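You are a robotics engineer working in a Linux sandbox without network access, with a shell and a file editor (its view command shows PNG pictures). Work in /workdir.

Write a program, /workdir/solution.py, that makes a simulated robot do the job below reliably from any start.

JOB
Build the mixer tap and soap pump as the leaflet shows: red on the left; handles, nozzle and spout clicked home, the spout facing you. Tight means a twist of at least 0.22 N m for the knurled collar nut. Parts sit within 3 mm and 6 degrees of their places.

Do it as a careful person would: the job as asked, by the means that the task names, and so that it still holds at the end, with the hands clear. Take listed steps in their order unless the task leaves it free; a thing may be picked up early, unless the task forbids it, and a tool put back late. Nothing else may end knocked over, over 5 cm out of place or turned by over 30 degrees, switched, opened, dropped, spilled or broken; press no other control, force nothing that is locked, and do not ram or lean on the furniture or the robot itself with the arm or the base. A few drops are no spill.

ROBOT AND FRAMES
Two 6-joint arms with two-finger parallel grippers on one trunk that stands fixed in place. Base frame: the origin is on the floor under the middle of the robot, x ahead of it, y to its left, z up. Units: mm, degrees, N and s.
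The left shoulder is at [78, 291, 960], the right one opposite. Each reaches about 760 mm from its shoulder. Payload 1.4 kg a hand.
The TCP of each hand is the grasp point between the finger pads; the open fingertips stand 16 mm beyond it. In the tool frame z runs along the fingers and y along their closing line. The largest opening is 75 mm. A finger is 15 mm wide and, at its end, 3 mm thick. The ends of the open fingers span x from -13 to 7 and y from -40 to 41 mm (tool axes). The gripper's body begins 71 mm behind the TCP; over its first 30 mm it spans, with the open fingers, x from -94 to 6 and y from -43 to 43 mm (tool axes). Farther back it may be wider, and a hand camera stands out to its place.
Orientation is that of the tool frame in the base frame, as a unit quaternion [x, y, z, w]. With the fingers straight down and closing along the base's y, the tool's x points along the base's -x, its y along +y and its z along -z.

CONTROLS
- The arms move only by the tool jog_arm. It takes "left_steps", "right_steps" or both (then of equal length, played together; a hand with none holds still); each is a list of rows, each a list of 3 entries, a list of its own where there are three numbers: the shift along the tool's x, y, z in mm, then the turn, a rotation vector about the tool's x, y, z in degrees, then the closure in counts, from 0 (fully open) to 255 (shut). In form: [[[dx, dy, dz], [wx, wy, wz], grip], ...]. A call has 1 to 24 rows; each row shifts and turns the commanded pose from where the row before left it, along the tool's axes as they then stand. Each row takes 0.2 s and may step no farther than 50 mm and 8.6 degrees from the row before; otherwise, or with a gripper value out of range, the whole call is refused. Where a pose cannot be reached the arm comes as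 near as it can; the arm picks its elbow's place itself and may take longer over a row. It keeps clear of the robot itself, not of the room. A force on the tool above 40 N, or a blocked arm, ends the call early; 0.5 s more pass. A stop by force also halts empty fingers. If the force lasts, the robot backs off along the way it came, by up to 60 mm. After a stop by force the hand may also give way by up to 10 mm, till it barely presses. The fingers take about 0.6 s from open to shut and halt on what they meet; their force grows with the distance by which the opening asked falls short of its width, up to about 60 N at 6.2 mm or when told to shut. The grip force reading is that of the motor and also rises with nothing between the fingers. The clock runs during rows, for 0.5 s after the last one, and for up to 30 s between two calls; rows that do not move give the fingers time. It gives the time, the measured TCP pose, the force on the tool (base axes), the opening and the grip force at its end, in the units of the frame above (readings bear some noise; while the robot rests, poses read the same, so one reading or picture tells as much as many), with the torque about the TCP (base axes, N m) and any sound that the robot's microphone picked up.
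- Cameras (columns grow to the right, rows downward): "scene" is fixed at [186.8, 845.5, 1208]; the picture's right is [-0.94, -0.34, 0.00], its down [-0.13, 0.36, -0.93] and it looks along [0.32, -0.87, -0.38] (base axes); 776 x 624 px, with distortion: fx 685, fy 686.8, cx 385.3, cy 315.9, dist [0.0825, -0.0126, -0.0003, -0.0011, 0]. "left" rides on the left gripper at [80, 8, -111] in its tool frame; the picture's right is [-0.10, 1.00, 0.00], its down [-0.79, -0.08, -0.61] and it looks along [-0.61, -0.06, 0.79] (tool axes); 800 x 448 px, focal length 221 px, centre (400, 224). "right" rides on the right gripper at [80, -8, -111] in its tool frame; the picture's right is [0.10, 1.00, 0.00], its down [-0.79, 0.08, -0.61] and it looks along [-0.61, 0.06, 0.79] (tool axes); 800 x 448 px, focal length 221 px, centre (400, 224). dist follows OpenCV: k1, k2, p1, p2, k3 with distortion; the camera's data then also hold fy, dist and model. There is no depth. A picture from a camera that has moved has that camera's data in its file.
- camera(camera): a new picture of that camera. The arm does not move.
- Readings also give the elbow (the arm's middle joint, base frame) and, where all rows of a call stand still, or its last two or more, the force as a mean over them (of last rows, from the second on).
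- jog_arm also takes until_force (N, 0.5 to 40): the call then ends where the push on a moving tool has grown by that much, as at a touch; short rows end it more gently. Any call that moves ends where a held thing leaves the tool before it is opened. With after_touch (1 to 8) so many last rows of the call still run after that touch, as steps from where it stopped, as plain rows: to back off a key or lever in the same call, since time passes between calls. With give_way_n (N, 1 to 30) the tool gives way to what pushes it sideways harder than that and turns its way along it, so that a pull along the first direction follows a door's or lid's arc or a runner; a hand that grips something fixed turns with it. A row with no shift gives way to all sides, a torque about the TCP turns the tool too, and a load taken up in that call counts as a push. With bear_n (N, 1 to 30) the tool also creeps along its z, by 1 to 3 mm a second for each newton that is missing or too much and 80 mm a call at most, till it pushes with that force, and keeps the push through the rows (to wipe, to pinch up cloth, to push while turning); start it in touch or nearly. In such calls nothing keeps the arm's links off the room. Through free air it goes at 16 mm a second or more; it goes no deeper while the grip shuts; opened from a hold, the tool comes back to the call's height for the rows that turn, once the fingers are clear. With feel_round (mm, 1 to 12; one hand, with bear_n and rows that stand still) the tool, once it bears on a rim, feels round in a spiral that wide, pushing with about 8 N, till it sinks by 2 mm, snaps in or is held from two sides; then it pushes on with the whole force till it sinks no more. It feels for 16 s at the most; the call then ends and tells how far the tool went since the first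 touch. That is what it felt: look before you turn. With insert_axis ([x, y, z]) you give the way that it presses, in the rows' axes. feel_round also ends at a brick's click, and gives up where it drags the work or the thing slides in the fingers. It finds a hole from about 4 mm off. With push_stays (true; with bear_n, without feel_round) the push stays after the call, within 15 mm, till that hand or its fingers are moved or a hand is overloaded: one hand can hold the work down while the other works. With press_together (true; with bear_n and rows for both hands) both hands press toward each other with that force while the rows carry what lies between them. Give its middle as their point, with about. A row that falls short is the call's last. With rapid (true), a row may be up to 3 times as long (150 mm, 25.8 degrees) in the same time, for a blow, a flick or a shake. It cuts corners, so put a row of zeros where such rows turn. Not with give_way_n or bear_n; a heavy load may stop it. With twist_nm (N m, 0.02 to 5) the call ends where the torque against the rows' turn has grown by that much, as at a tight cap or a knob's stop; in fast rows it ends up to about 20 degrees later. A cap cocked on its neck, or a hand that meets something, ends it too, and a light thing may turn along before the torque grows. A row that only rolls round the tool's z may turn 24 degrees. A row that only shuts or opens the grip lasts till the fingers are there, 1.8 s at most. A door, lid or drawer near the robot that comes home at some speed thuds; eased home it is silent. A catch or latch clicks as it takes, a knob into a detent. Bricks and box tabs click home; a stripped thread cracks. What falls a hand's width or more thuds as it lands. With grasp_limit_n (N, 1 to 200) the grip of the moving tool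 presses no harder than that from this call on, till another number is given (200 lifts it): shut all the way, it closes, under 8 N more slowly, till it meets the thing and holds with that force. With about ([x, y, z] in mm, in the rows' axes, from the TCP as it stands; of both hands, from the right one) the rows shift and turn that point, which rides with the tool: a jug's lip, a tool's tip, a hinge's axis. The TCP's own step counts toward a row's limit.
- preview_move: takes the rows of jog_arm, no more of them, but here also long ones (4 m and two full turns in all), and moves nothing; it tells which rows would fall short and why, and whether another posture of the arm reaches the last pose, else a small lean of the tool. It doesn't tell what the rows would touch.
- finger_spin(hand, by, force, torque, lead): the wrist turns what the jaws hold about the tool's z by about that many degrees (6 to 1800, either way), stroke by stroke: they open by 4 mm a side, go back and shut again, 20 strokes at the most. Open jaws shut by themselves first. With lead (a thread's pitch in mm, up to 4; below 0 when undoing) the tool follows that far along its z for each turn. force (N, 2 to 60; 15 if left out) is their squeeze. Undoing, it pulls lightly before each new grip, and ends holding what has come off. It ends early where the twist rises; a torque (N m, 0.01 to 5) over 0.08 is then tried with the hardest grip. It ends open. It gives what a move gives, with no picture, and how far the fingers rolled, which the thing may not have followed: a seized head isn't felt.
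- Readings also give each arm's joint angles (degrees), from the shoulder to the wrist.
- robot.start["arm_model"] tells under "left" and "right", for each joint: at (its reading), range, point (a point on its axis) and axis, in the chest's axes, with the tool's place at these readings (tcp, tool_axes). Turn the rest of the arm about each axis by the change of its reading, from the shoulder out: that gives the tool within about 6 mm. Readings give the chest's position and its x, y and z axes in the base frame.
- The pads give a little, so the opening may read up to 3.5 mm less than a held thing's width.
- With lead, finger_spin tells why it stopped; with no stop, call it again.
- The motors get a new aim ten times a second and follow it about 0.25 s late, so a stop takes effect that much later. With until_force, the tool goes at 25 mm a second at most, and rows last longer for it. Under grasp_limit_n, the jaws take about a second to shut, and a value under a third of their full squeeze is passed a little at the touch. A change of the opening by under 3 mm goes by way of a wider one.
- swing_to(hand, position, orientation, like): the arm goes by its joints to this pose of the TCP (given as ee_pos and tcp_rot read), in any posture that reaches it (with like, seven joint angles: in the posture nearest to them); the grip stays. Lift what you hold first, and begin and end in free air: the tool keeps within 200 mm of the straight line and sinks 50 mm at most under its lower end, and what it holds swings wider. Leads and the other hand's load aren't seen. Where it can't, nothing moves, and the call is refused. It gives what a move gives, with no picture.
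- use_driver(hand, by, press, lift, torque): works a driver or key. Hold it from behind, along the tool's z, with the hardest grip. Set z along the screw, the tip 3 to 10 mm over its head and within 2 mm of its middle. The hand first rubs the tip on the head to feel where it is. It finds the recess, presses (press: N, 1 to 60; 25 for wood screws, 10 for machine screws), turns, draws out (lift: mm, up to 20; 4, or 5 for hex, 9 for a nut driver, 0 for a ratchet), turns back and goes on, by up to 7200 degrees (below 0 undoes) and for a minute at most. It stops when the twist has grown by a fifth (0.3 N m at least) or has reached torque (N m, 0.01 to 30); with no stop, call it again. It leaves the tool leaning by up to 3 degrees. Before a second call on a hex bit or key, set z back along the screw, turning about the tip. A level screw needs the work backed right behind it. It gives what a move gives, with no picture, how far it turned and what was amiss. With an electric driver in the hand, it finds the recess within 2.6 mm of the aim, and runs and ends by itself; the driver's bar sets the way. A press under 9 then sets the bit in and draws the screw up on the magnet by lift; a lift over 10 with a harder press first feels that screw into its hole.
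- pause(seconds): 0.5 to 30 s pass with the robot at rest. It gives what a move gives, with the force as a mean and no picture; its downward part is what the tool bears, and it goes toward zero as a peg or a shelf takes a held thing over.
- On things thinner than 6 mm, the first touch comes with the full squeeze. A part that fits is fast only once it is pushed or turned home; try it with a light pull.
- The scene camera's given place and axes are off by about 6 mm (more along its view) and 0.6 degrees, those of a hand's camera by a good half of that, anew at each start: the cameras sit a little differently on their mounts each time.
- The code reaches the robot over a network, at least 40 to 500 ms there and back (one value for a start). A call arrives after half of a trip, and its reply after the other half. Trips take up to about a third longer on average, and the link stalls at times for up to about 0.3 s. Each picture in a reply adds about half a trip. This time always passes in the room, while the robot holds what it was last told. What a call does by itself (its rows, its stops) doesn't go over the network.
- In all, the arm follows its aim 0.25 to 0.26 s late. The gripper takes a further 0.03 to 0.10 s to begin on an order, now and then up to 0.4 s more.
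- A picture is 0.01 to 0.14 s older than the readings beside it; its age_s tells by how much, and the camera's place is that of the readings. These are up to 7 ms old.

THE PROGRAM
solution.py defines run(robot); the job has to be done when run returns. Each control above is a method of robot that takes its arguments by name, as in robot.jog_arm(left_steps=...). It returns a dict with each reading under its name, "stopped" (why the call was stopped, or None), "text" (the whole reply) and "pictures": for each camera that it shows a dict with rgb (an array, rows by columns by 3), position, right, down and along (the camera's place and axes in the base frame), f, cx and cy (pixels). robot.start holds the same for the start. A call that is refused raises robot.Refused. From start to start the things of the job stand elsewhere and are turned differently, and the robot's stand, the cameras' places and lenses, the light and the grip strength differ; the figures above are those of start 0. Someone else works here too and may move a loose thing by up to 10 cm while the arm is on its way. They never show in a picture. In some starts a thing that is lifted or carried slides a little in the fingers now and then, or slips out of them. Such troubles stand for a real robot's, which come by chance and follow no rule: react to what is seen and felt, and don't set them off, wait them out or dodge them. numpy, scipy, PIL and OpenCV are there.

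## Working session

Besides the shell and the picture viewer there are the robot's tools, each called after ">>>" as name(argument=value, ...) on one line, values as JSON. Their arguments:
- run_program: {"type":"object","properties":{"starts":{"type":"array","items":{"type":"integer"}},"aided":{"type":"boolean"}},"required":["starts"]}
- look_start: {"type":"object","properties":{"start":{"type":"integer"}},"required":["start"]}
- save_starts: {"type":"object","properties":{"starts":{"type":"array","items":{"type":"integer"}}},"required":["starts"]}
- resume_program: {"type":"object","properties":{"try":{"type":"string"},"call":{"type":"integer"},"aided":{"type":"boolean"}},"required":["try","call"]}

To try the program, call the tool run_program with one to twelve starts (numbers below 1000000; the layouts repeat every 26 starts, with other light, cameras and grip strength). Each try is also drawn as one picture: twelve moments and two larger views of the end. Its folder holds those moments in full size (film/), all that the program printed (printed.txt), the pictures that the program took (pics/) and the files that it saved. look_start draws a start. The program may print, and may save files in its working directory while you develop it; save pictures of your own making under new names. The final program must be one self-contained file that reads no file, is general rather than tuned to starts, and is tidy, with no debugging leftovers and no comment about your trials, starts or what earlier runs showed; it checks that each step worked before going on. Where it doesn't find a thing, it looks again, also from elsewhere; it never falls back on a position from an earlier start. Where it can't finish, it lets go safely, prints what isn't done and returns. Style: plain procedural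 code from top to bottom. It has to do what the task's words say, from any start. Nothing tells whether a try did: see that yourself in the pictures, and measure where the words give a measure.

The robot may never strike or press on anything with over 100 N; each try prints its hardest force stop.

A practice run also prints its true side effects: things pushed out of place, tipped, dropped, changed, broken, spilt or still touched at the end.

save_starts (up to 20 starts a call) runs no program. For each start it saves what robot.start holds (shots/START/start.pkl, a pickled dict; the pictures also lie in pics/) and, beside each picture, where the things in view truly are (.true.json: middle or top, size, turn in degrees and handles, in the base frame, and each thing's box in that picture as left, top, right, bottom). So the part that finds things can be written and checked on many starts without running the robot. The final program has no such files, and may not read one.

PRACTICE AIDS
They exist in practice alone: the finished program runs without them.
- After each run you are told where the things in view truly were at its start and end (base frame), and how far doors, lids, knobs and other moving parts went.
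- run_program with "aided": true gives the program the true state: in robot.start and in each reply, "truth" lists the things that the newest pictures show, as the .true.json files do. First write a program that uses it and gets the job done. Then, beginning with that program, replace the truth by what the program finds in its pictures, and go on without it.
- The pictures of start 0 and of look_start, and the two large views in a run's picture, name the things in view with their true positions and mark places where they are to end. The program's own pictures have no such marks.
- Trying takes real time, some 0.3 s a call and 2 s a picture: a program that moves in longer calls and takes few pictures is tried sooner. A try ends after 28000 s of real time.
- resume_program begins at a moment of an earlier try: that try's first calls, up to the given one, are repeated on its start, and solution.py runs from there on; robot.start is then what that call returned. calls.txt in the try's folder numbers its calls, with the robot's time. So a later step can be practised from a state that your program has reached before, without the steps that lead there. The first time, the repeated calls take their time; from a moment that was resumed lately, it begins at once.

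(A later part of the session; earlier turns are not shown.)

```bash
cd /workdir/dev; cat > src/a_geometry.py <<'E'
"""Builds the mixer tap and the soap pump.

All places are in the tap's frame: the origin is on the deck under the spout socket, x points away
from the robot, y to the left and z up. Units are mm, degrees and N. Poses are 4 x 4 matrices.
"""
import cv2
import numpy as np
from scipy.optimize import least_squares
from scipy.spatial.transform import Rotation
import pickle, time, os  #D
np.set_printoptions(precision=2, suppress=True, linewidth=220)  #D


class Unfinished(Exception):
    """A step could not be done."""


# ---------------------------------------------------------------- poses

X, Y, Z = np.eye(3)
DOWN = np.diag([-1.0, 1.0, -1.0])


def unit(v):
    return v / np.maximum(np.linalg.norm(v, axis=-1, keepdims=True), 1e-9)


def turn(vector):
    return Rotation.from_rotvec(vector, degrees=True).as_matrix()


def turn_of(T):
    return Rotation.from_matrix(T[:3, :3]).as_rotvec(degrees=True)


def pose(place=(0, 0, 0), axes=np.eye(3)):
    T = np.eye(4)
    T[:3, :3], T[:3, 3] = axes, place
    return T


def inv(T):
    return pose(-T[:3, 3] @ T[:3, :3], T[:3, :3].T)


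def apply(T, points):
    return np.asarray(points, float) @ T[:3, :3].T + T[:3, 3]


def nudge(six):
    """The pose of three turns and three shifts."""
    return pose(six[3:6], turn(six[:3]))


def gap(A, B):
    """The three turns and three shifts that lead from A to B, in A's axes."""
    D = inv(A) @ B
    return np.r_[turn_of(D), D[:3, 3]]


def shifted(T, by):
    return pose(by) @ T


def swung(T, point, angle):
    """T turned about the upright line through a point."""
    return pose(point, turn(Z * angle)) @ pose(-np.asarray(point, float)) @ T


def aim(heading, tilt):
    """Tool axes with a level closing line and the fingers tilted from straight down toward a heading."""
    return turn(Z * heading) @ turn(-Y * tilt) @ DOWN


def heading_of(v):
    return np.degrees(np.arctan2(v[1], v[0]))


def wrap(angle, period=360):
    return (angle + period / 2) % period - period / 2


def grid(*axes):
    return np.stack(np.meshgrid(*axes, indexing='ij'), -1).reshape(-1, len(axes)).astype(float)


# ---------------------------------------------------------------- the arms' geometry

SIDE = {'left': 1, 'right': -1}
OTHER = {'left': 'right', 'right': 'left'}
UPPER_ARM, FOREARM, WRIST, TOOL = 264.0, np.array([245.0, 0, 60]), 74.0, np.array([44.0, 0, 166.3])
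STATE = {}


def forward(joints):
    """The tool's pose, seen from the arm's foot, for yaw, three pitches, side bend and roll."""
    A = turn(Z * joints[0])
    place = A @ [20, 0, 0]
    for pitch, link in ((joints[1], Z * UPPER_ARM), (joints[2] - 90, FOREARM), (joints[3] - 90, -Z * WRIST)):
        A = A @ turn(Y * pitch)
        place = place + A @ link
    A = A @ turn(X * joints[4]) @ turn(Z * joints[5])
    return pose(place - A @ TOOL, A @ DOWN)


def inverse(T):
    """The joint angles for a tool pose seen from the arm's foot; the elbow is straight if it is too far."""
    wrist = apply(T, TOOL * [-1, 0, -1])
    yaw = heading_of(wrist)
    back = turn(-Z * yaw)
    pitch, bend, roll = Rotation.from_matrix(back @ T[:3, :3] @ DOWN).as_euler('YXZ', degrees=True)
    x, _, z = back @ wrist + turn(Y * pitch) @ (Z * WRIST) - [20, 0, 0]
    a, b = UPPER_ARM, np.linalg.norm(FOREARM)
    elbow = np.arccos(np.clip((x * x + z * z - a * a - b * b) / (2 * a * b), -1, 1))
    shoulder = np.degrees(np.arctan2(x, z) - np.arctan2(b * np.sin(elbow), a + b * np.cos(elbow)))
    elbow = np.degrees(elbow + np.arctan2(FOREARM[2], FOREARM[0]))
    return np.array([yaw, shoulder, elbow, pitch - shoulder - elbow + 180, bend, roll])


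def true_pose(hand, joints, errors=None):
    """Where the tool really is in the tap's frame at these joint readings."""
    arm = STATE[hand]
    errors = arm['errors'] if errors is None else errors
    return arm['foot'] @ nudge(errors[6:12]) @ forward(joints + errors[:6]) @ nudge(errors[12:])


def joints_for(hand, T):
    arm = STATE[hand]
    errors = arm['errors']
    return inverse(inv(arm['foot'] @ nudge(errors[6:12])) @ T @ inv(nudge(errors[12:]))) - errors[:6]


def reachable(hand, T, elbow=30):
    q = joints_for(hand, T)
    return q[2] - max(0, -STATE[hand]['errors'][2]) > elbow and abs(q[3]) < 85 and abs(q[4]) < 80 and abs(q[5]) < 113


def outward(hand, place):
    """The heading from the arm's foot to a place."""
    return heading_of(np.asarray(place)[:2] - STATE[hand]['foot'][:2, 3])
E
cat > src/b_shapes.py <<'E'


# ---------------------------------------------------------------- shapes
# A shape holds cones (end, radius, end, radius), rims (middle, axis, radius), straight edges (end, end)
# and boxes (lowest corner, highest corner). Boxes are used in the tap's frame only.

def shape(cones=(), rims=(), edges=(), boxes=()):
    kinds = zip(('cones', 'rims', 'edges', 'boxes'), (cones, rims, edges, boxes), (8, 7, 6, 6))
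    return {name: np.array(rows, float).reshape(-1, width) for name, rows, width in kinds}


def joined(*shapes):
    return {name: np.vstack([s[name] for s in (shape(),) + shapes]) for name in shape()}


def placed(s, T):
    cones, rims, edges = s['cones'], s['rims'], s['edges']
    return shape(np.c_[apply(T, cones[:, :3]), cones[:, 3], apply(T, cones[:, 4:7]), cones[:, 7]],
                 np.c_[apply(T, rims[:, :3]), rims[:, 3:6] @ T[:3, :3].T, rims[:, 6]],
                 np.c_[apply(T, edges[:, :3]), apply(T, edges[:, 3:])], s['boxes'])


def turned(profile, rims=()):
    """A round shape about z from the (radius, z) corners of its outline and those of its visible rims."""
    cones = [[0, 0, z0, r0, 0, 0, z1, r1] for (r0, z0), (r1, z1) in zip(profile, profile[1:]) if z1 > z0]
    return shape(cones, [[0, 0, z, 0, 0, 1, r] for r, z in rims])


def block(low, high):
    corners = grid(*zip(low, high))
    edges = [np.r_[a, b] for i, a in enumerate(corners) for b in corners[:i] if np.sum(a != b) == 1]
    return shape(edges=edges, boxes=[np.r_[low, high]])


def outline(s, eye, spacing):
    """Points on the edges and silhouettes of a shape as seen from eye, and the directions they run in."""
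    a, ra, b, rb = s['cones'][:, :3], s['cones'][:, 3:4], s['cones'][:, 4:7], s['cones'][:, 7:]
    axis = unit(b - a)
    along = np.sum((eye - a) * axis, 1, keepdims=True)
    toward = eye - a - along * axis
    slope = (rb - ra) / np.linalg.norm(b - a, axis=1, keepdims=True)
    cosine = (ra + slope * along) / np.maximum(np.linalg.norm(toward, axis=1, keepdims=True), 1e-6)
    seen = np.abs(cosine[:, 0]) < 1
    sideways = np.cross(axis, unit(toward)) * np.sqrt(np.maximum(1 - cosine ** 2, 0))
    edges = [s['edges']]
    for out in (unit(toward) * cosine + sideways, unit(toward) * cosine - sideways):
        edges.append(np.c_[a + ra * out, b + rb * out][seen])
    edges = np.vstack(edges)
    run = edges[:, 3:] - edges[:, :3]
    i, part = spread_over(np.linalg.norm(run, axis=1) / spacing)
    points, directions = edges[i, :3] + part * run[i], unit(run[i])
    i, part = spread_over(2 * np.pi * s['rims'][:, 6] / spacing)
    rims = s['rims'][i]
    u = unit(np.cross(rims[:, 3:6], [0.6, 0.7, 0.3]))
    v = np.cross(rims[:, 3:6], u)
    cos, sin = np.cos(2 * np.pi * part), np.sin(2 * np.pi * part)
    return (np.vstack([points, rims[:, :3] + rims[:, 6:] * (cos * u + sin * v)]),
            np.vstack([directions, cos * v - sin * u]))


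def spread_over(amounts):
    """For so many samples per item: each sample's item and its fraction of the way along it."""
    counts = np.maximum(np.round(amounts), 1).astype(int)
    item = np.repeat(np.arange(len(counts)), counts)
    rank = np.arange(len(item)) - (np.cumsum(counts) - counts)[item]
    return item, ((rank + 0.5) / counts[item])[:, None]


def hidden(points, eye, s, skin=0.35):
    """Which points the shape hides from eye."""
    rays = eye - points
    rays[np.abs(rays) < 1e-9] = 1e-9
    covered = np.zeros(len(points), bool)
    for box in s['boxes']:
        u, v = (box[:3] + skin - points) / rays, (box[3:] - skin - points) / rays
        covered |= np.minimum(np.maximum(u, v).min(1), 1) > np.maximum(np.minimum(u, v).max(1), 0)
    for cone in s['cones']:
        length = np.linalg.norm(cone[4:7] - cone[:3])
        axis, slope = (cone[4:7] - cone[:3]) / length, (cone[7] - cone[3]) / length
        start = points - cone[:3]
        height, climb = start @ axis, rays @ axis + 1e-9
        trim = min(skin, length / 3)
        u, v = (trim - height) / climb, (length - trim - height) / climb
        first, last = np.maximum(np.minimum(u, v), 0), np.minimum(np.maximum(u, v), 1)
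        radius, growth = cone[3] - skin + slope * height, slope * climb
        qa = np.sum(rays * rays, 1) - climb ** 2 - growth ** 2
        qb = np.sum(start * rays, 1) - height * climb - radius * growth
        qc = np.sum(start * start, 1) - height ** 2 - radius ** 2
        t = np.array([first, last, np.clip(-qb / np.maximum(qa, 1e-9), first, last)])
        covered |= (last > first) & ((qa * t * t + 2 * qb * t + qc).min(0) < 0)
    return covered


def distances(points, s):
    """How far each point is from the shape; below 0 inside it."""
    nearest = np.full(len(points), 1e4)
    for box in s['boxes']:
        out = np.maximum(box[:3] - points, points - box[3:])
        nearest = np.minimum(nearest, np.linalg.norm(np.maximum(out, 0), axis=1) + np.minimum(out.max(1), 0))
    for cone in s['cones']:
        length = np.linalg.norm(cone[4:7] - cone[:3])
        start = points - cone[:3]
        height = start @ (cone[4:7] - cone[:3]) / length
        radius = cone[3] + (cone[7] - cone[3]) * np.clip(height / length, 0, 1)
        side = np.sqrt(np.maximum(np.sum(start * start, 1) - height ** 2, 0)) - radius
        end = np.maximum(-height, height - length)
        nearest = np.minimum(nearest, np.hypot(np.maximum(side, 0), np.maximum(end, 0))
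                             + np.minimum(np.maximum(side, end), 0))
    return nearest


TABLE = -66.0
VALVE = turned([(28.1, 0), (28.1, 1.5), (24.5, 1.5), (24.5, 50), (16.2, 50), (16.2, 61.4)],
               [(28.1, 1), (24.5, 50), (16.2, 61.4), (12.2, 61.4)])
TAP = joined(block((-60, -215, -25), (60, 125, 0)), placed(VALVE, pose((0, 75, 0))), placed(VALVE, pose((0, -75, 0))),
             turned([(21, 10), (21, 62.2)], [(21, 62.2), (13.55, 62.2)]),
             shape(rims=[[0, -170, 0, 0, 0, 1, 12.1]], boxes=[[-11, -75, 14, 11, 75, 36]]))

# The left hand's visible finger edges in the tool's frame, when shut: finger, least opening, two ends.
FINGER_EDGES = np.array([
    [-1, 0, 6.3, -2.2, 15.2, 7.1, -6.6, -12.7], [-1, 0, 7.1, -6.6, -12.7, 6.4, -24.6, -53.4],
    [-1, 0, 6.4, -24.6, -53.4, 4.5, -25.8, -60.1], [-1, 0, 4.5, -25.8, -60.1, 5.0, -4.9, -60.5],
    [-1, 10, 5.6, 0.7, 15.7, 5.5, -3.7, -53.6], [-1, 15, -6.8, 0.3, 15.5, -44.0, -1.9, -23.9],
    [-1, 60, 4.5, -25.8, -60.1, -45.6, -23.6, -61.2], [-1, 60, 5.0, -4.9, -60.5, -16.0, -5.4, -60.1],
    [-1, 0, 6.3, -2.2, 15.2, 5.6, 0.7, 15.7], [1, 0, 6.3, 2.3, 15.2, 5.6, -0.7, 15.7],
    [1, 0, 6.3, 2.3, 15.2, 7.2, 6.7, -12.6], [1, 0, 7.2, 6.7, -12.6, 5.0, 22.1, -44.7],
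    [1, 50, 4.6, 23.9, -49.5, 3.3, 24.8, -67.8], [1, 60, 3.3, 24.8, -67.8, -38.3, 25.2, -67.4],
    [1, 15, -6.8, -0.3, 15.5, -45.5, 1.6, -27.8], [1, 50, 5.9, -31.0, -62.3, 6.1, -13.7, -62.5],
    [1, 50, 2.8, -35.4, -66.7, 4.9, -35.0, -72.0]])
# Cuts through a finger from its tip to its root: z, far x, thickness.
FINGER_CUTS = np.array([[16, -7, 2.5], [9, -13, 3.5], [2, -20, 4.6], [-5, -26, 5.7], [-13, -34, 7], [-24, -44, 12],
                        [-35, -55, 17.5], [-47, -67, 23], [-60, -80, 26], [-72, -92, 26]])


def finger_shape(hand, width):
    rows = FINGER_EDGES[FINGER_EDGES[:, 1] <= width]
    ends = rows[:, 2:] + rows[:, :1] * width / 2 * np.r_[Y, Y]
    return shape(edges=ends * np.tile([1, SIDE[hand], 1], 2))


def finger_points(side, width, cuts=FINGER_CUTS):
    return np.array([[x, side * (width / 2 + y), z] for z, far, thick in cuts
                     for x in np.linspace(7, far, 4) for y in (0, thick)])


def hand_balls(hand, width):
    """The fingers, gripper body, wrist and camera as balls in the tool's frame: middles and radii."""
    fingers = np.vstack([finger_points(1, width), finger_points(-1, width)])
    body = grid(np.linspace(-84, -4, 5), np.linspace(-35, 35, 4), [-72, -92])
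    wrist = np.array([[-44, 0, -125], [-44, 0, -165], [-60, 0, -215]])
    camera = np.array([[88, 9 * SIDE[hand], -121], [55, 6 * SIDE[hand], -124], [20, 3 * SIDE[hand], -126]])
    radii = np.r_[np.zeros(len(fingers)), np.full(len(body), 11), 36, 45, 55, 23, 10, 10]
    return np.vstack([fingers, body, wrist, camera]), radii
E
cat > src/c_vision.py <<'E'


# ---------------------------------------------------------------- pictures

FOCAL, MIDDLE, SIZE = 221.1, np.array([399.5, 223.5]), np.array([800, 448])


def camera_pose(picture):
    u, _, v = np.linalg.svd(np.array([picture['right'], picture['down'], picture['along']], float).T)
    return pose(picture['position'], u @ v)


def project(camera, points):
    q = (points - camera[:3, 3]) @ camera[:3, :3]
    return q[..., :2] / np.maximum(q[..., 2:], 1) * FOCAL + MIDDLE


def pixel(image, uv):
    k = np.clip(np.round(uv), 0, SIZE - 1).astype(int)
    return image[k[..., 1], k[..., 0]]


def silhouette(camera, *clouds):
    """A mask of the clouds' convex outlines and of the picture's border."""
    mask = np.ones(SIZE[::-1], np.uint8)
    mask[2:-2, 2:-2] = 0
    for cloud in clouds:
        cv2.fillConvexPoly(mask, cv2.convexHull(np.round(project(camera, cloud)).astype(np.int32)), 1)
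    return cv2.dilate(mask, np.ones((5, 5))) > 0


def make_view(hand, picture, width):
    """A hand camera's picture with the camera's pose and with masks of the gripper's body and the whole hand."""
    arm = STATE[hand]
    joints = inverse(inv(arm['stand']) @ camera_pose(picture) @ inv(arm['given_mount']))
    rgb = cv2.GaussianBlur(np.asarray(picture['rgb'], np.float32), (0, 0), 0.6)
    red, green, blue = rgb.transpose(2, 0, 1)
    body = np.vstack([grid([-94, 7], [-46, 46], [-61, -101]), grid([-12], [-34, 34], [-130])])
    fingers = [finger_points(side, width, cuts) for side in (1, -1) for cuts in (FINGER_CUTS[:5], FINGER_CUTS[4:])]
    return dict(hand=hand, joints=joints, width=width, rgb=rgb, camera=true_pose(hand, joints) @ arm['mount'],
                tones=np.dstack([(red + green + blue) / 3, 2 * (red - green), 1.5 * (blue - green)]),
                body=silhouette(arm['mount'], body), mask=silhouette(arm['mount'], body, *fingers))


def edge_maps(view, blur):
    """For eight directions, how clearly an edge runs across that direction at each pixel."""
    if ('maps', blur) not in view:
        smooth = cv2.GaussianBlur(view['tones'], (0, 0), 0.8)
        gx, gy = cv2.Sobel(smooth, -1, 1, 0) / 8, cv2.Sobel(smooth, -1, 0, 1) / 8
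        xx, yy, xy = np.sum(gx * gx, 2), np.sum(gy * gy, 2), np.sum(gx * gy, 2)
        c, s = [cv2.GaussianBlur(m / (xx + yy + 9) * ~view['mask'], (0, 0), blur) for m in (xx - yy, 2 * xy)]
        view['maps', blur] = np.dstack([c * np.cos(a) + s * np.sin(a) for a in np.arange(8) * np.pi / 4])
    return view['maps', blur]


def edge_samples(view, s, cover, spacing):
    """The points of a shape's outline that a view shows, with their pixels and the edges' normals there."""
    eye = view['camera'][:3, 3]
    points, directions = outline(s, eye, spacing)
    uv = project(view['camera'], points)
    run = project(view['camera'], points + 0.5 * directions) - uv
    keep = ~pixel(view['mask'], uv) & ((points - eye) @ view['camera'][:3, 2] > 20)
    keep[keep] = ~hidden(points[keep], eye, joined(s, cover))
    return points[keep], uv[keep], unit(run[keep, ::-1] * [-1, 1])


def sweep(view, s, motions, blur, spacing=3.0, cover=shape()):
    """How well the shape's outline matches the picture after each of many rigid motions."""
    points, _, normals = edge_samples(view, s, cover, spacing)
    if len(points) < 5:
        return np.zeros(len(motions))
    way = np.round(np.arctan2(normals[:, 1], normals[:, 0]) * 8 / np.pi).astype(int) % 8
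    maps, scores = edge_maps(view, blur), []
    for chunk in np.array_split(inv(view['camera']) @ motions, len(motions) // 2000 + 1):
        q = points @ chunk[:, :3, :3].transpose(0, 2, 1) + chunk[:, None, :3, 3]
        k = np.clip(np.round(q[..., :2] / np.maximum(q[..., 2:], 1) * FOCAL + MIDDLE), 0, SIZE - 1).astype(int)
        scores.append(maps[k[..., 1], k[..., 0], way].mean(1))
    return np.concatenate(scores)


def motions_in(frame, sixes):
    """Rigid motions from rows of three turns and three shifts in a frame."""
    motions = np.tile(np.eye(4), (len(sixes), 1, 1))
    motions[:, :3, :3], motions[:, :3, 3] = turn(sixes[:, :3]), sixes[:, 3:]
    return frame @ motions @ inv(frame)


def edges_near(view, uv, normals, window):
    """Offsets and weights of the picture's edges along each normal."""
    steps = np.arange(-window - 1, window + 1.01, 0.5)
    beside = np.array([-1.2, 0, 1.2])[:, None] * normals[:, None, None, ::-1] * [-1, 1]
    at = (uv[:, None, None] + steps[:, None, None] * normals[:, None, None] + beside).astype(np.float32)
    at = at.reshape(len(uv), -1, 2)
    tones = cv2.remap(view['tones'], at[..., 0], at[..., 1], cv2.INTER_LINEAR, borderMode=cv2.BORDER_REPLICATE)
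    tones = tones.reshape(len(uv), len(steps), 3, 3).mean(2)
    change = np.linalg.norm(tones[:, 2:] - tones[:, :-2], axis=2)
    a, b, c = change[:, :-2], change[:, 1:-1], change[:, 2:]
    peak = (b > a) & (b >= c) & (b > 2.5)
    return steps[2:-2] + 0.25 * (a - c) / np.minimum(a - 2 * b + c, -1e-6) * peak, peak * b / (b + 8)


def refine(views, model, T, frame, spread, windows=(4, 2.5, 2), cover=shape(), spacing=2.0, expected=None):
    """Fits a model's pose to the edges in the views.

    The pose may leave the expected one by about spread (three turns and three shifts in frame).
    Gives the pose, the share of the outline that was found, and the fit's information matrix.
    """
    expected = T if expected is None else expected
    prior = np.diag(0.6 / np.square(np.array(spread, float)))
    for window in windows:
        found, s = [], placed(model, T)
        for view in views:
            points, uv, normals = edge_samples(view, s, cover, spacing)
            if len(points):
                q = apply(inv(view['camera']), points)
                slope = FOCAL * np.c_[normals / q[:, 2:], -np.sum(normals * q[:, :2], 1) / q[:, 2] ** 2]
                slope = slope @ view['camera'][:3, :3].T @ frame[:3, :3]
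                found.append((np.c_[np.radians(np.cross(apply(inv(frame), points), slope)), slope],
                              *edges_near(view, uv, normals, window)))
        if sum(len(f[0]) for f in found) < 12:
            return T, 0.0, prior
        jacobian, offsets, weights = [np.vstack(rows) for rows in zip(*found)]
        so_far, step = gap(np.eye(4), inv(frame) @ T @ inv(expected) @ frame), np.zeros(6)
        for sigma in np.geomspace(window / 2, max(0.6, window / 5), 8):
            misses = offsets - (jacobian @ step)[:, None]
            shares = weights * np.exp(-0.5 * (misses / sigma) ** 2)
            shares /= shares.sum(1, keepdims=True) + 0.15
            information = (jacobian * shares.sum(1, keepdims=True)).T @ jacobian + prior
            step += np.linalg.solve(information, jacobian.T @ np.sum(shares * misses, 1) - prior @ (so_far + step))
        T = frame @ nudge(step) @ inv(frame) @ T
    return T, shares.sum(1).mean(), information
E
cat > src/d_motion.py <<'E'


# ---------------------------------------------------------------- moving and looking

def read_pose(reply, hand):
    return pose(reply[hand + '_ee_pos'], Rotation.from_quat(reply[hand + '_tcp_rot']).as_matrix())


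def as_true(hand, T):
    return true_pose(hand, inverse(inv(STATE[hand]['stand']) @ T))


def tool(hand):
    """Where the tool is now."""
    return as_true(hand, read_pose(STATE['reply'], hand))


def opening(hand):
    return STATE['reply'][hand + '_gripper_width']


def closure(width):
    return int(round(np.clip(255 * (1 - width / 75), 0, 255)))


def between(A, B, mm, degrees):
    """Poses on the straight way from A to B, at most so far apart."""
    rest = gap(A, B)
    count = int(np.ceil(max(np.linalg.norm(rest[3:]) / mm, np.linalg.norm(rest[:3]) / degrees, 1e-6)))
    return [A @ nudge(rest * (i + 1) / count) for i in range(count)]


def jog(hand, poses, grip=None, still=0, **options):
    """Plays one row for each pose, then some rows that stand still. Gives the last reply."""
    arm = STATE[hand]
    arm['grip'] = arm['grip'] if grip is None else grip
    rows = []
    for T in poses:
        T = arm['stand'] @ forward(joints_for(hand, T))
        for T in between(arm['command'], T, 48, 8.4):
            step = gap(arm['command'], T)
            rows.append([step[3:].tolist(), step[:3].tolist(), arm['grip']])
            arm['command'] = T
    rows += [[[0, 0, 0], [0, 0, 0], arm['grip']]] * still
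    for first in range(0, len(rows), 24):
        STATE['reply'] = STATE['robot'].jog_arm(**{hand + '_steps': rows[first:first + 24]}, **options)
        note(hand, options)  #D
        if STATE['reply']['stopped']:
            break
    reached = read_pose(STATE['reply'], hand)
    behind = gap(arm['command'], reached)
    if STATE['reply']['stopped'] or np.linalg.norm(behind[3:]) > 8 or np.linalg.norm(behind[:3]) > 3:
        arm['command'] = reached
    return STATE['reply']


def move(hand, *targets, mm=35, degrees=7, **options):
    """Goes in straight lines through the targets, slowing down before the last."""
    poses = [as_true(hand, STATE[hand]['command'])]
    for target in targets:
        poses += between(poses[-1], target, mm, degrees)
    if len(poses) > 2:
        poses.insert(-1, poses[-2] @ nudge(0.7 * gap(poses[-2], poses[-1])))
    return jog(hand, poses[1:], **options)


def look(hand):
    picture = STATE['robot'].camera(camera=hand)['pictures'][hand]
    view = make_view(hand, picture, opening(hand))
    keep(view, picture)  #D
    return view
E
cat > src/e_calibrate.py <<'E'


# ---------------------------------------------------------------- calibration

# How far the six joint readings, the arm's foot and the tool's frame may be off.
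ERROR_SPREAD = np.array([1, 2, 2, 4, 3, 3, 3, 3, 6, 60, 60, 60, 0.4, 0.4, 0.4, 1, 1, 1.0])
PLAY = np.array([0.12, 0.12, 0.12, 0.6, 0.6, 0.6])


def set_up(robot):
    STATE.clear()
    STATE.update(robot=robot, reply=robot.start, built=[], loose={})
    for hand, side in SIDE.items():
        stand = pose(np.array(robot.start['chest position']) + [60, 300 * side, 0])
        axes = dict(right=[-0.0973 * side, 0.9952, 0], down=[-0.7871, -0.0771 * side, -0.612],
                    along=[-0.6091, -0.0594 * side, 0.7909], position=[80.28, 7.8 * side, -110.55])
        STATE[hand] = dict(stand=stand, foot=stand, errors=np.zeros(18), sightings=[], grip=0,
                           given_mount=camera_pose(axes), mount=camera_pose(axes), command=read_pose(robot.start, hand))


def find_mount(hand, views):
    """Finds where the hand's camera really sits from the fingers' outline in its pictures."""
    arm = STATE[hand]
    given, bare = arm['given_mount'], silhouette(np.eye(4))
    views = [dict(tones=view['tones'], camera=given, mask=bare) for view in views]
    fingers, span = finger_shape(hand, 75), np.arange(-15, 15.1, 1.2)
    motions = motions_in(np.eye(4), grid([0], [0], [0], span, span[4:-4], span))
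    start = motions[np.argmax(sum(sweep(view, fingers, motions, 1.5) for view in views))]
    T, score, _ = refine(views, fingers, start, given, [0.5] * 3 + [6] * 3, (4, 3, 2, 2), expected=np.eye(4))
    print('mount', hand, gap(given, inv(T) @ given), round(score, 2))  #D
    if score < 0.55:
        raise Unfinished(f'the {hand} camera does not show its fingers')
    arm['mount'] = inv(T) @ given


def assembly():
    return joined(TAP, *STATE['built'])


def sight_tap(view, cover=shape(), rough=False):
    """Corrects a view's camera pose by the tap's outline and keeps it as a sighting. Tells if that worked."""
    tap, T, windows, spread = assembly(), np.eye(4), (5, 3, 2, 2), [1.5] * 3 + [5] * 3
    if rough:
        span = np.arange(-7, 7.1)
        motions = motions_in(view['camera'], grid(span, span, span, [0], [0], [0]))
        T, windows, spread = motions[np.argmax(sweep(view, tap, motions, 2, 8))], (10, 7, 5, 3, 2, 2), [6] * 3 + [20] * 3
    T, score, information = refine([view], tap, T, view['camera'], spread, windows, cover, 3.0)
    print('   tap', view['hand'], gap(view['camera'], inv(T) @ view['camera']), round(score, 2))  #D
    if score < 0.58:
        return False
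    view['camera'] = inv(T) @ view['camera']
    doubt = 4 * np.linalg.inv(information) + np.diag(PLAY ** 2)
    STATE[view['hand']]['sightings'].append((view['joints'], view['camera'], np.linalg.inv(np.linalg.cholesky(doubt))))
    return True


def fit_errors(hand):
    """Fits the errors of the arm's readings to all its sightings of the tap."""
    arm = STATE[hand]

    def misses(errors):
        return np.concatenate([weight @ gap(camera, true_pose(hand, joints, errors) @ arm['mount'])
                               for joints, camera, weight in arm['sightings']] + [errors / ERROR_SPREAD])

    arm['errors'] = least_squares(misses, arm['errors'], loss='soft_l1', f_scale=2, x_scale=ERROR_SPREAD,
                                  max_nfev=12).x


def search_tap(view):
    """The tap's pose in a view whose camera pose is in the robot's base frame, or None."""
    found = []
    for x, y, z in grid([480, 600], [-140, 0, 140], [775, 800, 825]):
        middle, span = pose((x, y, z)), np.arange(-72, 73, 6)
        motions = motions_in(middle, grid([0], [0], np.arange(-16, 17, 4), span, span, [0]))
        seen = dict(view, camera=inv(middle) @ view['camera'])
        scores = sweep(seen, TAP, inv(middle) @ motions @ middle, 3, 12)
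        view['maps', 3] = seen['maps', 3]
        found.append((scores.max(), motions[scores.argmax()] @ middle))
    best, best_score = None, 0.62
    for _, T in sorted(found, key=lambda f: -f[0])[:5]:
        seen = dict(view, camera=inv(T) @ view['camera'])
        fix, score, _ = refine([seen], TAP, np.eye(4), np.eye(4), [5] * 3 + [25] * 3, (12, 9, 7, 5, 3, 2, 2), spacing=3.0)
        if score > best_score:
            best, best_score = T @ fix, score
    print('search', view['hand'], None if best is None else gap(np.eye(4), best), round(best_score, 2))  #D
    return best


def park(hand):
    arm = STATE[hand]
    move(hand, arm['foot'] @ pose((190, 70 * SIDE[hand], 50), aim(20 * SIDE[hand], 15)))


def calibrate(hand):
    """Finds the tap, then looks at it from several postures to learn the errors of the arm's readings."""
    arm, side = STATE[hand], SIDE[hand]
    for x, y, z, heading in ((400, 100, 1030, -15), (400, 0, 1030, 0), (380, 220, 1040, -35), (430, -80, 1030, -15)):
        move(hand, pose((x, y * side, z), aim(heading * side, 25)), grip=0, still=2)
        view = look(hand)
        tap = search_tap(view)
        if tap is not None:
            break
    else:
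        raise Unfinished('the tap was not found')
    seen_from = inv(tap) @ view['camera']
    arm['foot'] = inv(pose(tap[:3, 3], turn(Z * heading_of(tap[:3, 0])))) @ arm['stand']
    view['camera'], views = seen_from, [view]
    sight_tap(view)
    fit_errors(hand)
    for x, y, z, heading, tilt, lean in CALIBRATION_POSES:
        T = pose((x, y * side, z), aim(heading * side, tilt) @ turn(X * lean * side))
        if reachable(hand, T):
            move(hand, T, still=2)
            views.append(look(hand))
            if sight_tap(views[-1], rough=len(arm['sightings']) < 4):
                fit_errors(hand)
    if len(arm['sightings']) < 5:
        raise Unfinished(f'the {hand} camera lost sight of the tap')
    find_mount(hand, views[::2])
    fit_errors(hand)
    print('errors', hand, arm['errors'])  #D


CALIBRATION_POSES = ((-70, 70, 170, -15, 35, 0), (-40, 0, 150, 15, 40, 0), (-40, 140, 160, -70, 30, 0),
                     (-130, 60, 140, -10, 10, 0), (-150, 200, 130, -45, 25, 15), (-10, 260, 200, -65, 45, -15),
                     (-150, -60, 170, 25, 30, -10), (-30, 75, 130, -25, 35, 0))
E
cat > src/dbg.py <<'E'


def note(hand, options):  #D
    r = STATE['reply']; STATE['calls'] = STATE.get('calls', 0) + 1  #D
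    STATE.setdefault('log', []).append(dict({k: v for k, v in r.items() if k != 'pictures'}, hand=hand, options=options, true=tool(hand), call=STATE['calls']))  #D
    T = tool(hand); extra = [l for l in r['text'].split('\n') if not l.startswith(('time_s', 'left', 'right', 'chest', 'truth'))]  #D
    print(' ', STATE['calls'], hand[0], r['time_s'], T[:3, 3].round(1), 'h%.0f t%.1f' % (heading_of(T[:3, 1]) - 90, np.degrees(np.arccos(-T[2, 2]))), 'lag', gap(STATE[hand]['command'], read_pose(r, hand))[3:].round(1), 'F', r.get(hand + '_mean force', r[hand + '_force']), 'M', r[hand + '_moment'], 'w', r[hand + '_gripper_width'], r[hand + '_finger_force'], options or '', r['stopped'] or '', ' | '.join(extra)[:300])  #D
def keep(view, picture):  #D
    STATE['calls'] = STATE.get('calls', 0) + 1; view['call'] = STATE['calls']  #D
    STATE.setdefault('views', []).append(dict(call=STATE['calls'], tag=STATE.get('tag'), hand=view['hand'], joints=view['joints'], width=view['width'], camera=view['camera'], picture=dict(picture, rgb=None), png=cv2.imencode('.png', np.asarray(picture['rgb']))[1]))  #D
def dump(name='state.pkl'):  #D
    pickle.dump({k: v for k, v in STATE.items() if k != 'robot' and (name == 'state.pkl' or k not in ('views', 'log'))} | {'reply': {k: v for k, v in STATE['reply'].items() if k != 'pictures'}, 'start_truth': STATE['robot'].start.get('truth')}, open(name, 'wb'))  #D
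E
cat > build.py <<'E'
import sys,glob,re
# build.py [main.py] [final]
args=sys.argv[1:]; final='final' in args; args=[a for a in args if a!='final']
files=sorted(glob.glob('/workdir/dev/src/[a-y]_*.py'))
lib=''.join(open(f).read() for f in files)
dbg=open('/workdir/dev/src/dbg.py').read()
open('/workdir/dev/lib.py','w').write(lib+dbg)
if args:
    src=lib+('' if final else dbg)+open(args[0]).read()
    if final: src=''.join(l for l in src.splitlines(True) if not l.rstrip().endswith('#D'))
    compile(src,'solution.py','exec'); open('/workdir/solution.py','w').write(src)
E
python3 build.py; cat > c1.py <<'E'
from lib import *
import sys
class Rb: pass
for st in(0,3,9):
    L=pickle.load(open(f'../runs/005_start{st}/log.pkl','rb')); r=Rb(); r.start=L[0]; set_up(r)
    for h in SIDE:
        P=[l['pictures'][h] for l in L[1:] if l['pictures'] and h in l['pictures']]
        vs=[make_view(h,p,75) for p in P[::6]]
        t=time.time(); find_mount(h,vs[:4]); print(time.time()-t)
        for v in vs[:4]:
            t=time.time(); print(v['camera'][:3,3],end=' '); search_tap(v)
        print(time.time()-t)
E
python3 c1.py
```

```text
mount left [-0.    0.11 -0.05 -0.37 -1.66  8.57] 0.76
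1.040160894393921
[400.6 128.8 984.5] search left [  0.11  -2.56  -0.41 540.69  11.28 802.97] 0.66
[443.8 172.6 987.6] search left [ -0.58  -2.91   0.01 545.43  15.46 805.23] 0.67
[307.9 109.4 993.7] search left [ -0.88  -2.07   0.05 540.03   7.96 809.75] 0.66
[353.7   5.3 957.9] search left [ -1.54  -2.03   0.02 538.52   8.16 808.39] 0.68
1.2187724113464355
mount right [-0.25 -0.09 -0.13  0.88 -2.72 -0.3 ] 0.75
0.5844764709472656
[ 461.3 -113.5 1011.3] Traceback (most recent call last):
  File "/workdir/dev/c1.py", line 11, in <module>
    t=time.time(); print(v['camera'][:3,3],end=' '); search_tap(v)
                                                     ~~~~~~~~~~^^^
  File "/workdir/dev/lib.py", line 572, in search_tap
    view['maps', 3] = seen['maps', 3]
                      ~~~~^^^^^^^^^^^
KeyError: ('maps', 3)
```

```bash
cd /workdir/dev; python3 - <<'E'
s=open('src/e_calibrate.py').read()
s=s.replace("        view['maps', 3] = seen['maps', 3]\n","").replace("    found = []\n    for x, y, z in grid","    found = []\n    edge_maps(view, 3)\n    for x, y, z in grid")
s=s.replace("        if score > best_score:","        print(round(score, 2), end=' ')  #D\n        if score > best_score:")
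open('src/e_calibrate.py','w').write(s)
E
python3 build.py; python3 c1.py | grep -v '^[0-9]'
```

```text
mount left [-0.    0.11 -0.05 -0.37 -1.66  8.57] 0.76
[400.6 128.8 984.5] 0.66 0.66 0.0 0.3 0.42 search left [  0.11  -2.56  -0.41 540.69  11.28 802.97] 0.66
[443.8 172.6 987.6] 0.67 0.67 0.51 0.6 0.44 search left [ -0.58  -2.91   0.01 545.43  15.46 805.23] 0.67
[307.9 109.4 993.7] 0.66 0.35 0.66 0.4 0.36 search left [ -0.88  -2.07   0.05 540.03   7.96 809.75] 0.66
[353.7   5.3 957.9] 0.68 0.39 0.68 0.28 0.38 search left [ -1.54  -2.03   0.02 538.52   8.16 808.39] 0.68
mount right [-0.25 -0.09 -0.13  0.88 -2.72 -0.3 ] 0.75
[ 461.3 -113.5 1011.3] 0.69 0.69 0.69 0.69 0.63 search right [ -2.46  -0.05   1.84 546.43   5.98 792.24] 0.69
[ 482.4 -138.9  935. ] 0.32 0.54 0.4 0.28 0.73 search right [  -1.31   -0.82    0.8   550.54 -138.83  795.9 ] 0.73
[ 374.1  -52.8 1011.7] 0.73 0.73 0.65 0.64 0.26 search right [ -2.16   0.77   2.71 542.36  10.6  792.72] 0.73
[325.9 -71.2 979.6] 0.73 0.72 0.66 0.34 0.66 search right [ -2.77   0.78   2.12 541.01   8.31 789.98] 0.73
mount left [ 0.48  0.14  0.46 -0.19 -5.16  0.42] 0.78
[398.  127.9 982.9] 0.68 0.69 0.34 0.31 0.33 search left [ -1.03  -1.49  -0.73 546.14  11.96 803.02] 0.69
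[444.6 174.4 988.3] 0.72 0.58 0.72 0.73 0.58 search left [ -1.54  -1.24  -0.83 543.18   6.83 805.77] 0.73
[308.3 107.1 993.1] 0.68 0.72 0.43 0.34 0.35 search left [ -1.27  -0.95  -1.   544.02   5.25 806.45] 0.72
[352.8   5.1 958.4] 0.71 0.72 0.35 0.32 0.42 search left [ -1.76  -0.66  -0.69 545.05   6.3  803.56] 0.72
mount right [ 0.11 -0.01  0.05 -0.01 -4.37 -1.07] 0.79
[ 463.  -115.1 1010.1] 0.66 0.7 0.7 0.38 0.41 search right [  2.15   1.63  -0.84 537.84  20.38 799.44] 0.7
[ 480.  -140.   936.2] 0.33 0.65 0.31 0.73 0.73 search right [  2.09   1.72  -0.81 538.9   18.22 800.55] 0.73
[ 374.1  -54.  1012. ] 0.71 0.71 0.69 0.7 0.35 search right [  1.86   1.34  -1.52 540.2   17.92 796.13] 0.71
[326.5 -70.4 981.2] 0.73 0.73 0.3 0.3 0.34 search right [  2.1    1.05  -1.   542.49  18.44 797.5 ] 0.73
mount left [ 0.21  0.06 -0.01 -1.46 -0.45  0.19] 0.79
[398.9 129.1 982.8] 0.71 0.71 0.36 0.45 0.27 search left [ -1.44  -5.12   1.17 555.54   7.49 807.1 ] 0.71
[442.9 173.1 986.7] 0.6 0.73 0.62 0.6 0.72 search left [ -2.46  -4.14   0.73 550.92   0.15 811.49] 0.73
[308.3 107.9 992.7] 0.71 0.72 0.32 0.29 0.66 search left [ -3.53  -4.27   0.72 551.17  -4.89 820.95] 0.72
[352.5   6.2 955.8] 0.45 0.67 0.42 0.32 0.31 search left [ -4.21  -3.59   0.99 544.18  -5.32 808.43] 0.67
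mount right [ 0.14  0.19 -0.25  3.57  1.73 -4.63] 0.77
[ 460.1 -115.  1014.3] 0.72 0.72 0.41 0.6 0.73 search right [ -2.61   3.72   0.58 542.8   -1.44 783.16] 0.73
[ 481.1 -139.9  937.1] 0.63 0.54 0.74 0.32 0.65 search right [ -2.     3.7    0.63 546.87   6.49 781.42] 0.74
[ 373.5  -53.9 1010.4] 0.68 0.69 0.73 0.73 0.25 search right [ -2.93   3.64   1.16 541.72  -3.91 783.51] 0.73
[328.9 -69.4 979.9] 0.72 0.72 0.31 0.69 0.3 search right [ -0.61   0.2    0.68 570.02  15.55 814.21] 0.72
```

```bash
cd /workdir/dev; python3 - <<'E'
s=open('src/e_calibrate.py').read()
a=s.index("    best, best_score = None, 0.62"); b=s.index("    print('search'")
s=s[:a]+'''    best, best_score = None, 0.4
    edge_maps(view, 0.5)
    for _, T in sorted(found, key=lambda f: -f[0])[:6]:
        seen = dict(view, camera=inv(T) @ view['camera'])
        fix = refine([seen], TAP, np.eye(4), np.eye(4), [5] * 3 + [25] * 3, (12, 9, 7, 5, 4, 3, 2, 2), spacing=3.0)[0]
        score = match(dict(view, camera=inv(T @ fix) @ view['camera']), TAP)
        print(round(score, 2), end=' ')  #D
        if score > best_score:
            best, best_score = T @ fix, score
'''+s[b:]
s=s.replace("""    print('   tap', view['hand'], gap(view['camera'], inv(T) @ view['camera']), round(score, 2))  #D
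    if score < 0.58:""","""    score = match(dict(view, camera=inv(T) @ view['camera']), tap, cover)
    print('   tap', view['hand'], gap(view['camera'], inv(T) @ view['camera']), round(score, 2))  #D
    if score < 0.35:""").replace("T, score, information = refine([view], tap","T, _, information = refine([view], tap")
open('src/e_calibrate.py','w').write(s)
s=open('src/c_vision.py').read()
s=s.replace('''def motions_in(''','''def match(view, s, cover=shape()):
    """How well the shape's outline lies on the picture's edges: about 0 by chance, 1 at best."""
    return sweep(view, s, np.eye(4)[None], 0.5, 2.0, cover)[0]


def motions_in(''')
open('src/c_vision.py','w').write(s)
E
python3 build.py; python3 c1.py | grep -v '^[0-9m]'
```

```text
[400.6 128.8 984.5] 0.62 0.62 0.19 0.17 0.24 0.19 search left [  0.12  -2.55  -0.41 540.68  11.29 802.98] 0.62
[443.8 172.6 987.6] 0.64 0.64 0.43 0.51 0.36 0.3 search left [ -0.58  -2.91   0.   545.42  15.46 805.23] 0.64
[307.9 109.4 993.7] 0.64 0.21 0.64 0.34 0.2 0.28 search left [ -0.88  -2.07   0.05 540.02   7.97 809.76] 0.64
[353.7   5.3 957.9] 0.67 0.16 0.67 0.19 0.21 0.3 search left [ -1.54  -2.03   0.03 538.5    8.15 808.4 ] 0.67
[ 461.3 -113.5 1011.3] 0.71 0.71 0.7 0.7 0.65 0.31 search right [ -2.17  -0.09   2.04 547.     6.84 791.34] 0.71
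[ 482.4 -138.9  935. ] 0.3 0.59 0.55 0.14 0.6 0.63 search right [ -1.97  -0.56   1.85 546.99  10.58 791.34] 0.63
[ 374.1  -52.8 1011.7] 0.68 0.68 0.68 0.68 0.24 0.18 search right [ -2.21   0.85   2.65 542.51  10.6  792.63] 0.68
[325.9 -71.2 979.6] 0.63 0.63 0.63 0.25 0.63 0.15 search right [ -2.77   0.79   2.12 541.01   8.31 789.97] 0.63
[398.  127.9 982.9] 0.64 0.64 0.18 0.13 0.09 0.15 search left [ -1.02  -1.49  -0.73 546.14  11.96 803.01] 0.64
[444.6 174.4 988.3] 0.63 0.47 0.63 0.63 0.47 0.51 search left [ -1.54  -1.24  -0.83 543.17   6.84 805.78] 0.63
[308.3 107.1 993.1] 0.66 0.66 0.28 0.24 0.21 0.19 search left [ -1.28  -0.94  -1.   544.02   5.25 806.45] 0.66
[352.8   5.1 958.4] 0.68 0.68 0.28 0.26 0.34 0.24 search left [ -1.75  -0.66  -0.69 545.05   6.3  803.56] 0.68
[ 463.  -115.1 1010.1] 0.71 0.69 0.69 0.28 0.36 0.43 search right [  -2.86    1.81   -4.77  529.42 -134.72  801.84] 0.71
[ 480.  -140.   936.2] 0.24 0.66 0.21 0.66 0.66 0.48 search right [  2.1    1.72  -0.81 538.91  18.24 800.55] 0.66
[ 374.1  -54.  1012. ] 0.67 0.67 0.68 0.68 0.28 0.25 search right [  1.87   1.45  -1.4  540.27  17.92 796.09] 0.68
[326.5 -70.4 981.2] 0.65 0.65 0.17 0.15 0.24 0.2 search right [  2.1    1.07  -0.99 542.5   18.44 797.48] 0.65
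[398.9 129.1 982.8] 0.62 0.62 0.15 0.22 0.17 0.3 search left [ -1.46  -5.18   1.18 555.65   7.42 807.03] 0.62
[442.9 173.1 986.7] 0.55 0.6 0.55 0.55 0.6 0.41 search left [ -2.46  -4.13   0.73 550.91   0.15 811.49] 0.6
[308.3 107.9 992.7] 0.64 0.64 0.13 0.14 0.65 0.23 search left [ -3.52  -4.23   0.72 551.14  -4.82 821.02] 0.65
[352.5   6.2 955.8] 0.17 0.65 0.26 0.24 0.19 0.14 search left [ -4.21  -3.59   0.99 544.18  -5.32 808.43] 0.65
[ 460.1 -115.  1014.3] 0.64 0.64 0.23 0.63 0.63 0.25 search right [ -2.37   3.75   0.68 543.06  -0.9  782.64] 0.64
[ 481.1 -139.9  937.1] 0.59 0.44 0.67 0.17 0.61 0.67 search right [ -1.99   3.7    0.62 546.86   6.48 781.44] 0.67
[ 373.5  -53.9 1010.4] 0.66 0.66 0.65 0.65 0.15 0.19 search right [ -2.85   3.76   1.23 541.87  -3.87 783.55] 0.66
[328.9 -69.4 979.9] 0.59 0.59 0.13 0.59 0.17 0.12 search right [ -0.59   0.24   0.74 570.36  15.53 814.21] 0.59
```

```bash
cd /workdir/dev; python3 - <<'E'
s=open('src/e_calibrate.py').read()
s=s.replace("""        score = match(dict(view, camera=inv(T @ fix) @ view['camera']), TAP)
""","""        seen['camera'] = inv(T @ fix) @ view['camera']
        score = match(seen, TAP) * np.all(np.abs(project(seen['camera'], grid([0], [-200, 110], [0])) - MIDDLE) < MIDDLE)
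""")
open('src/e_calibrate.py','w').write(s)
E
cat > src/f_plan.py <<'E'


# ---------------------------------------------------------------- keeping clear

# The table, the deck's legs and the leaflet on its stand.
FURNITURE = shape(boxes=[[-300, -900, -200, 700, 900, TABLE], [-60, -215, TABLE, 60, 125, -25]]
                  + [[150 + 0.55 * z, -240, TABLE, 450, 190, z + 20] for z in range(0, 300, 30)])


def obstacles(without=None):
    things = [placed(part['shape'], part['pose']) for part in STATE['loose'].values() if part is not without]
    return joined(FURNITURE, assembly(), *things)


def clearance(hand, poses, width, room, load=None):
    """How near the hand, and the points of its load, come to the shape at these poses."""
    balls, radii = hand_balls(hand, width)
    if load is not None:
        balls, radii = np.vstack([balls, load]), np.r_[radii, np.zeros(len(load))]
    return np.min(distances(np.vstack([apply(T, balls) for T in poses]), room) - np.tile(radii, len(poses)))


def drawn_in(hand, T, height):
    """T raised to a height and drawn toward the arm's foot until the arm reaches it."""
    T = shifted(T, Z * max(0, height - T[2, 3]))
    for _ in range(30):
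        if reachable(hand, T, elbow=34):
            break
        T = shifted(T, turn(Z * outward(hand, T[:3, 3])) @ X * -10)
    return T


def travel(hand, goal, load=None, width=None, room=None, margin=18, **options):
    """Goes to a pose by the lowest way that keeps the hand and its load clear."""
    start, width = tool(hand), opening(hand) if width is None else width
    room = obstacles() if room is None else room
    ends = [clearance(hand, [T], width, room, load) - 1.5 for T in (start, goal)]
    best = None
    for height in (-100, 20, 60, 100, 140, 180, 220, 260, 300):
        stops = [start, drawn_in(hand, start, height), drawn_in(hand, goal, height), goal]
        legs = [between(A, B, 15, 6) for A, B in zip(stops, stops[1:])]
        if all(reachable(hand, T, elbow=26) for leg in legs for T in leg[::2]):
            spare = min(clearance(hand, leg, width, room, load) - min(margin, need)
                        for leg, need in zip(legs, (ends[0], margin, ends[1])))
            if best is None or spare > best[0]:
                best = spare, stops[1:]
            if spare >= 0:
                break
    print('   travel', goal[:3, 3], 'height', height, None if best is None else round(best[0], 1), np.round(ends, 1))  #D
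    if best is None or best[0] < -12:
        raise Unfinished(f'the {hand} arm has no clear way')
    stops = [B for A, B in zip([start] + best[1], best[1]) if np.abs(gap(A, B)).max() > 0.5]
    return move(hand, *stops, **options) if stops else STATE['reply']
E
cat > x1.py <<'E'


def run(robot):
    set_up(robot)
    O = np.array([540, 15, 796.])
    truth = {}
    def collect(r):
        for t in r.get('truth', []):
            if 'centre' in t: truth[t['name'], tuple(t['centre'])] = t
    collect(robot.start)
    try:
        for h in SIDE: park(h)
        for h in SIDE:
            calibrate(h); collect(STATE['reply']); park(h)
        STATE['truth'] = truth
        for k, t in truth.items():
            r = max(t['size'][:2]) / 2; z0, z1 = np.array(t['foot_top_z']) - O[2]
            STATE['loose'][k] = dict(shape=turned([(r, TABLE), (r, z1)]), pose=pose(np.r_[np.array(t['centre'][:2]) - O[:2], 0]))
        STATE['loose']['rack'] = dict(shape=shape(boxes=[[-205, -325, TABLE, 5, -255, -5]]), pose=np.eye(4))
        room = obstacles()
        for k, t in sorted(truth.items(), key=lambda kt: -kt[0][1][1]):
            if 'sample' in k[0] or 'leaflet' in k[0] or t['size'][2] > 250 or max(t['size']) > 250: continue
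            c = np.array(t['centre']) - O; h = 'left' if c[1] > -50 else 'right'; STATE['tag'] = k
            c[2] = max(c[2], t['foot_top_z'][1] - O[2] - 25)
            if 'swivel' in k[0]: c[2] = 70
            for hs, el in (((-50, -35, -20), 25), ((50, 35, 20), 35), ((0, 20, -20), 65)):
                done = False
                for d in (55, 65, 80, 100, 130, 160, 200)[5 if 'swivel' in k[0] else 0:]:
                    for hh in hs:
                        for tilt in (60, 45, 30, 75):
                            az = outward(h, c) + hh; R = aim(az, tilt)
                            if 53 - tilt + 35 < el: continue
                            eye = c + turn(Z * az) @ turn(Y * el) @ X * -d
                            T = pose(eye - R @ STATE[h]['mount'][:3, 3], R)
                            if reachable(h, T) and clearance(h, [T], 75, room) > 12: done = True; break
                        if done: break
                    if done: break
                if done:
                    print(k, d, hh, tilt); travel(h, T, still=2); look(h)
        for h in SIDE:
            move(h, drawn_in(h, tool(h), 220)); park(h)
    finally:
        dump()
E
python3 build.py x1.py
```

```text
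(no output)
```

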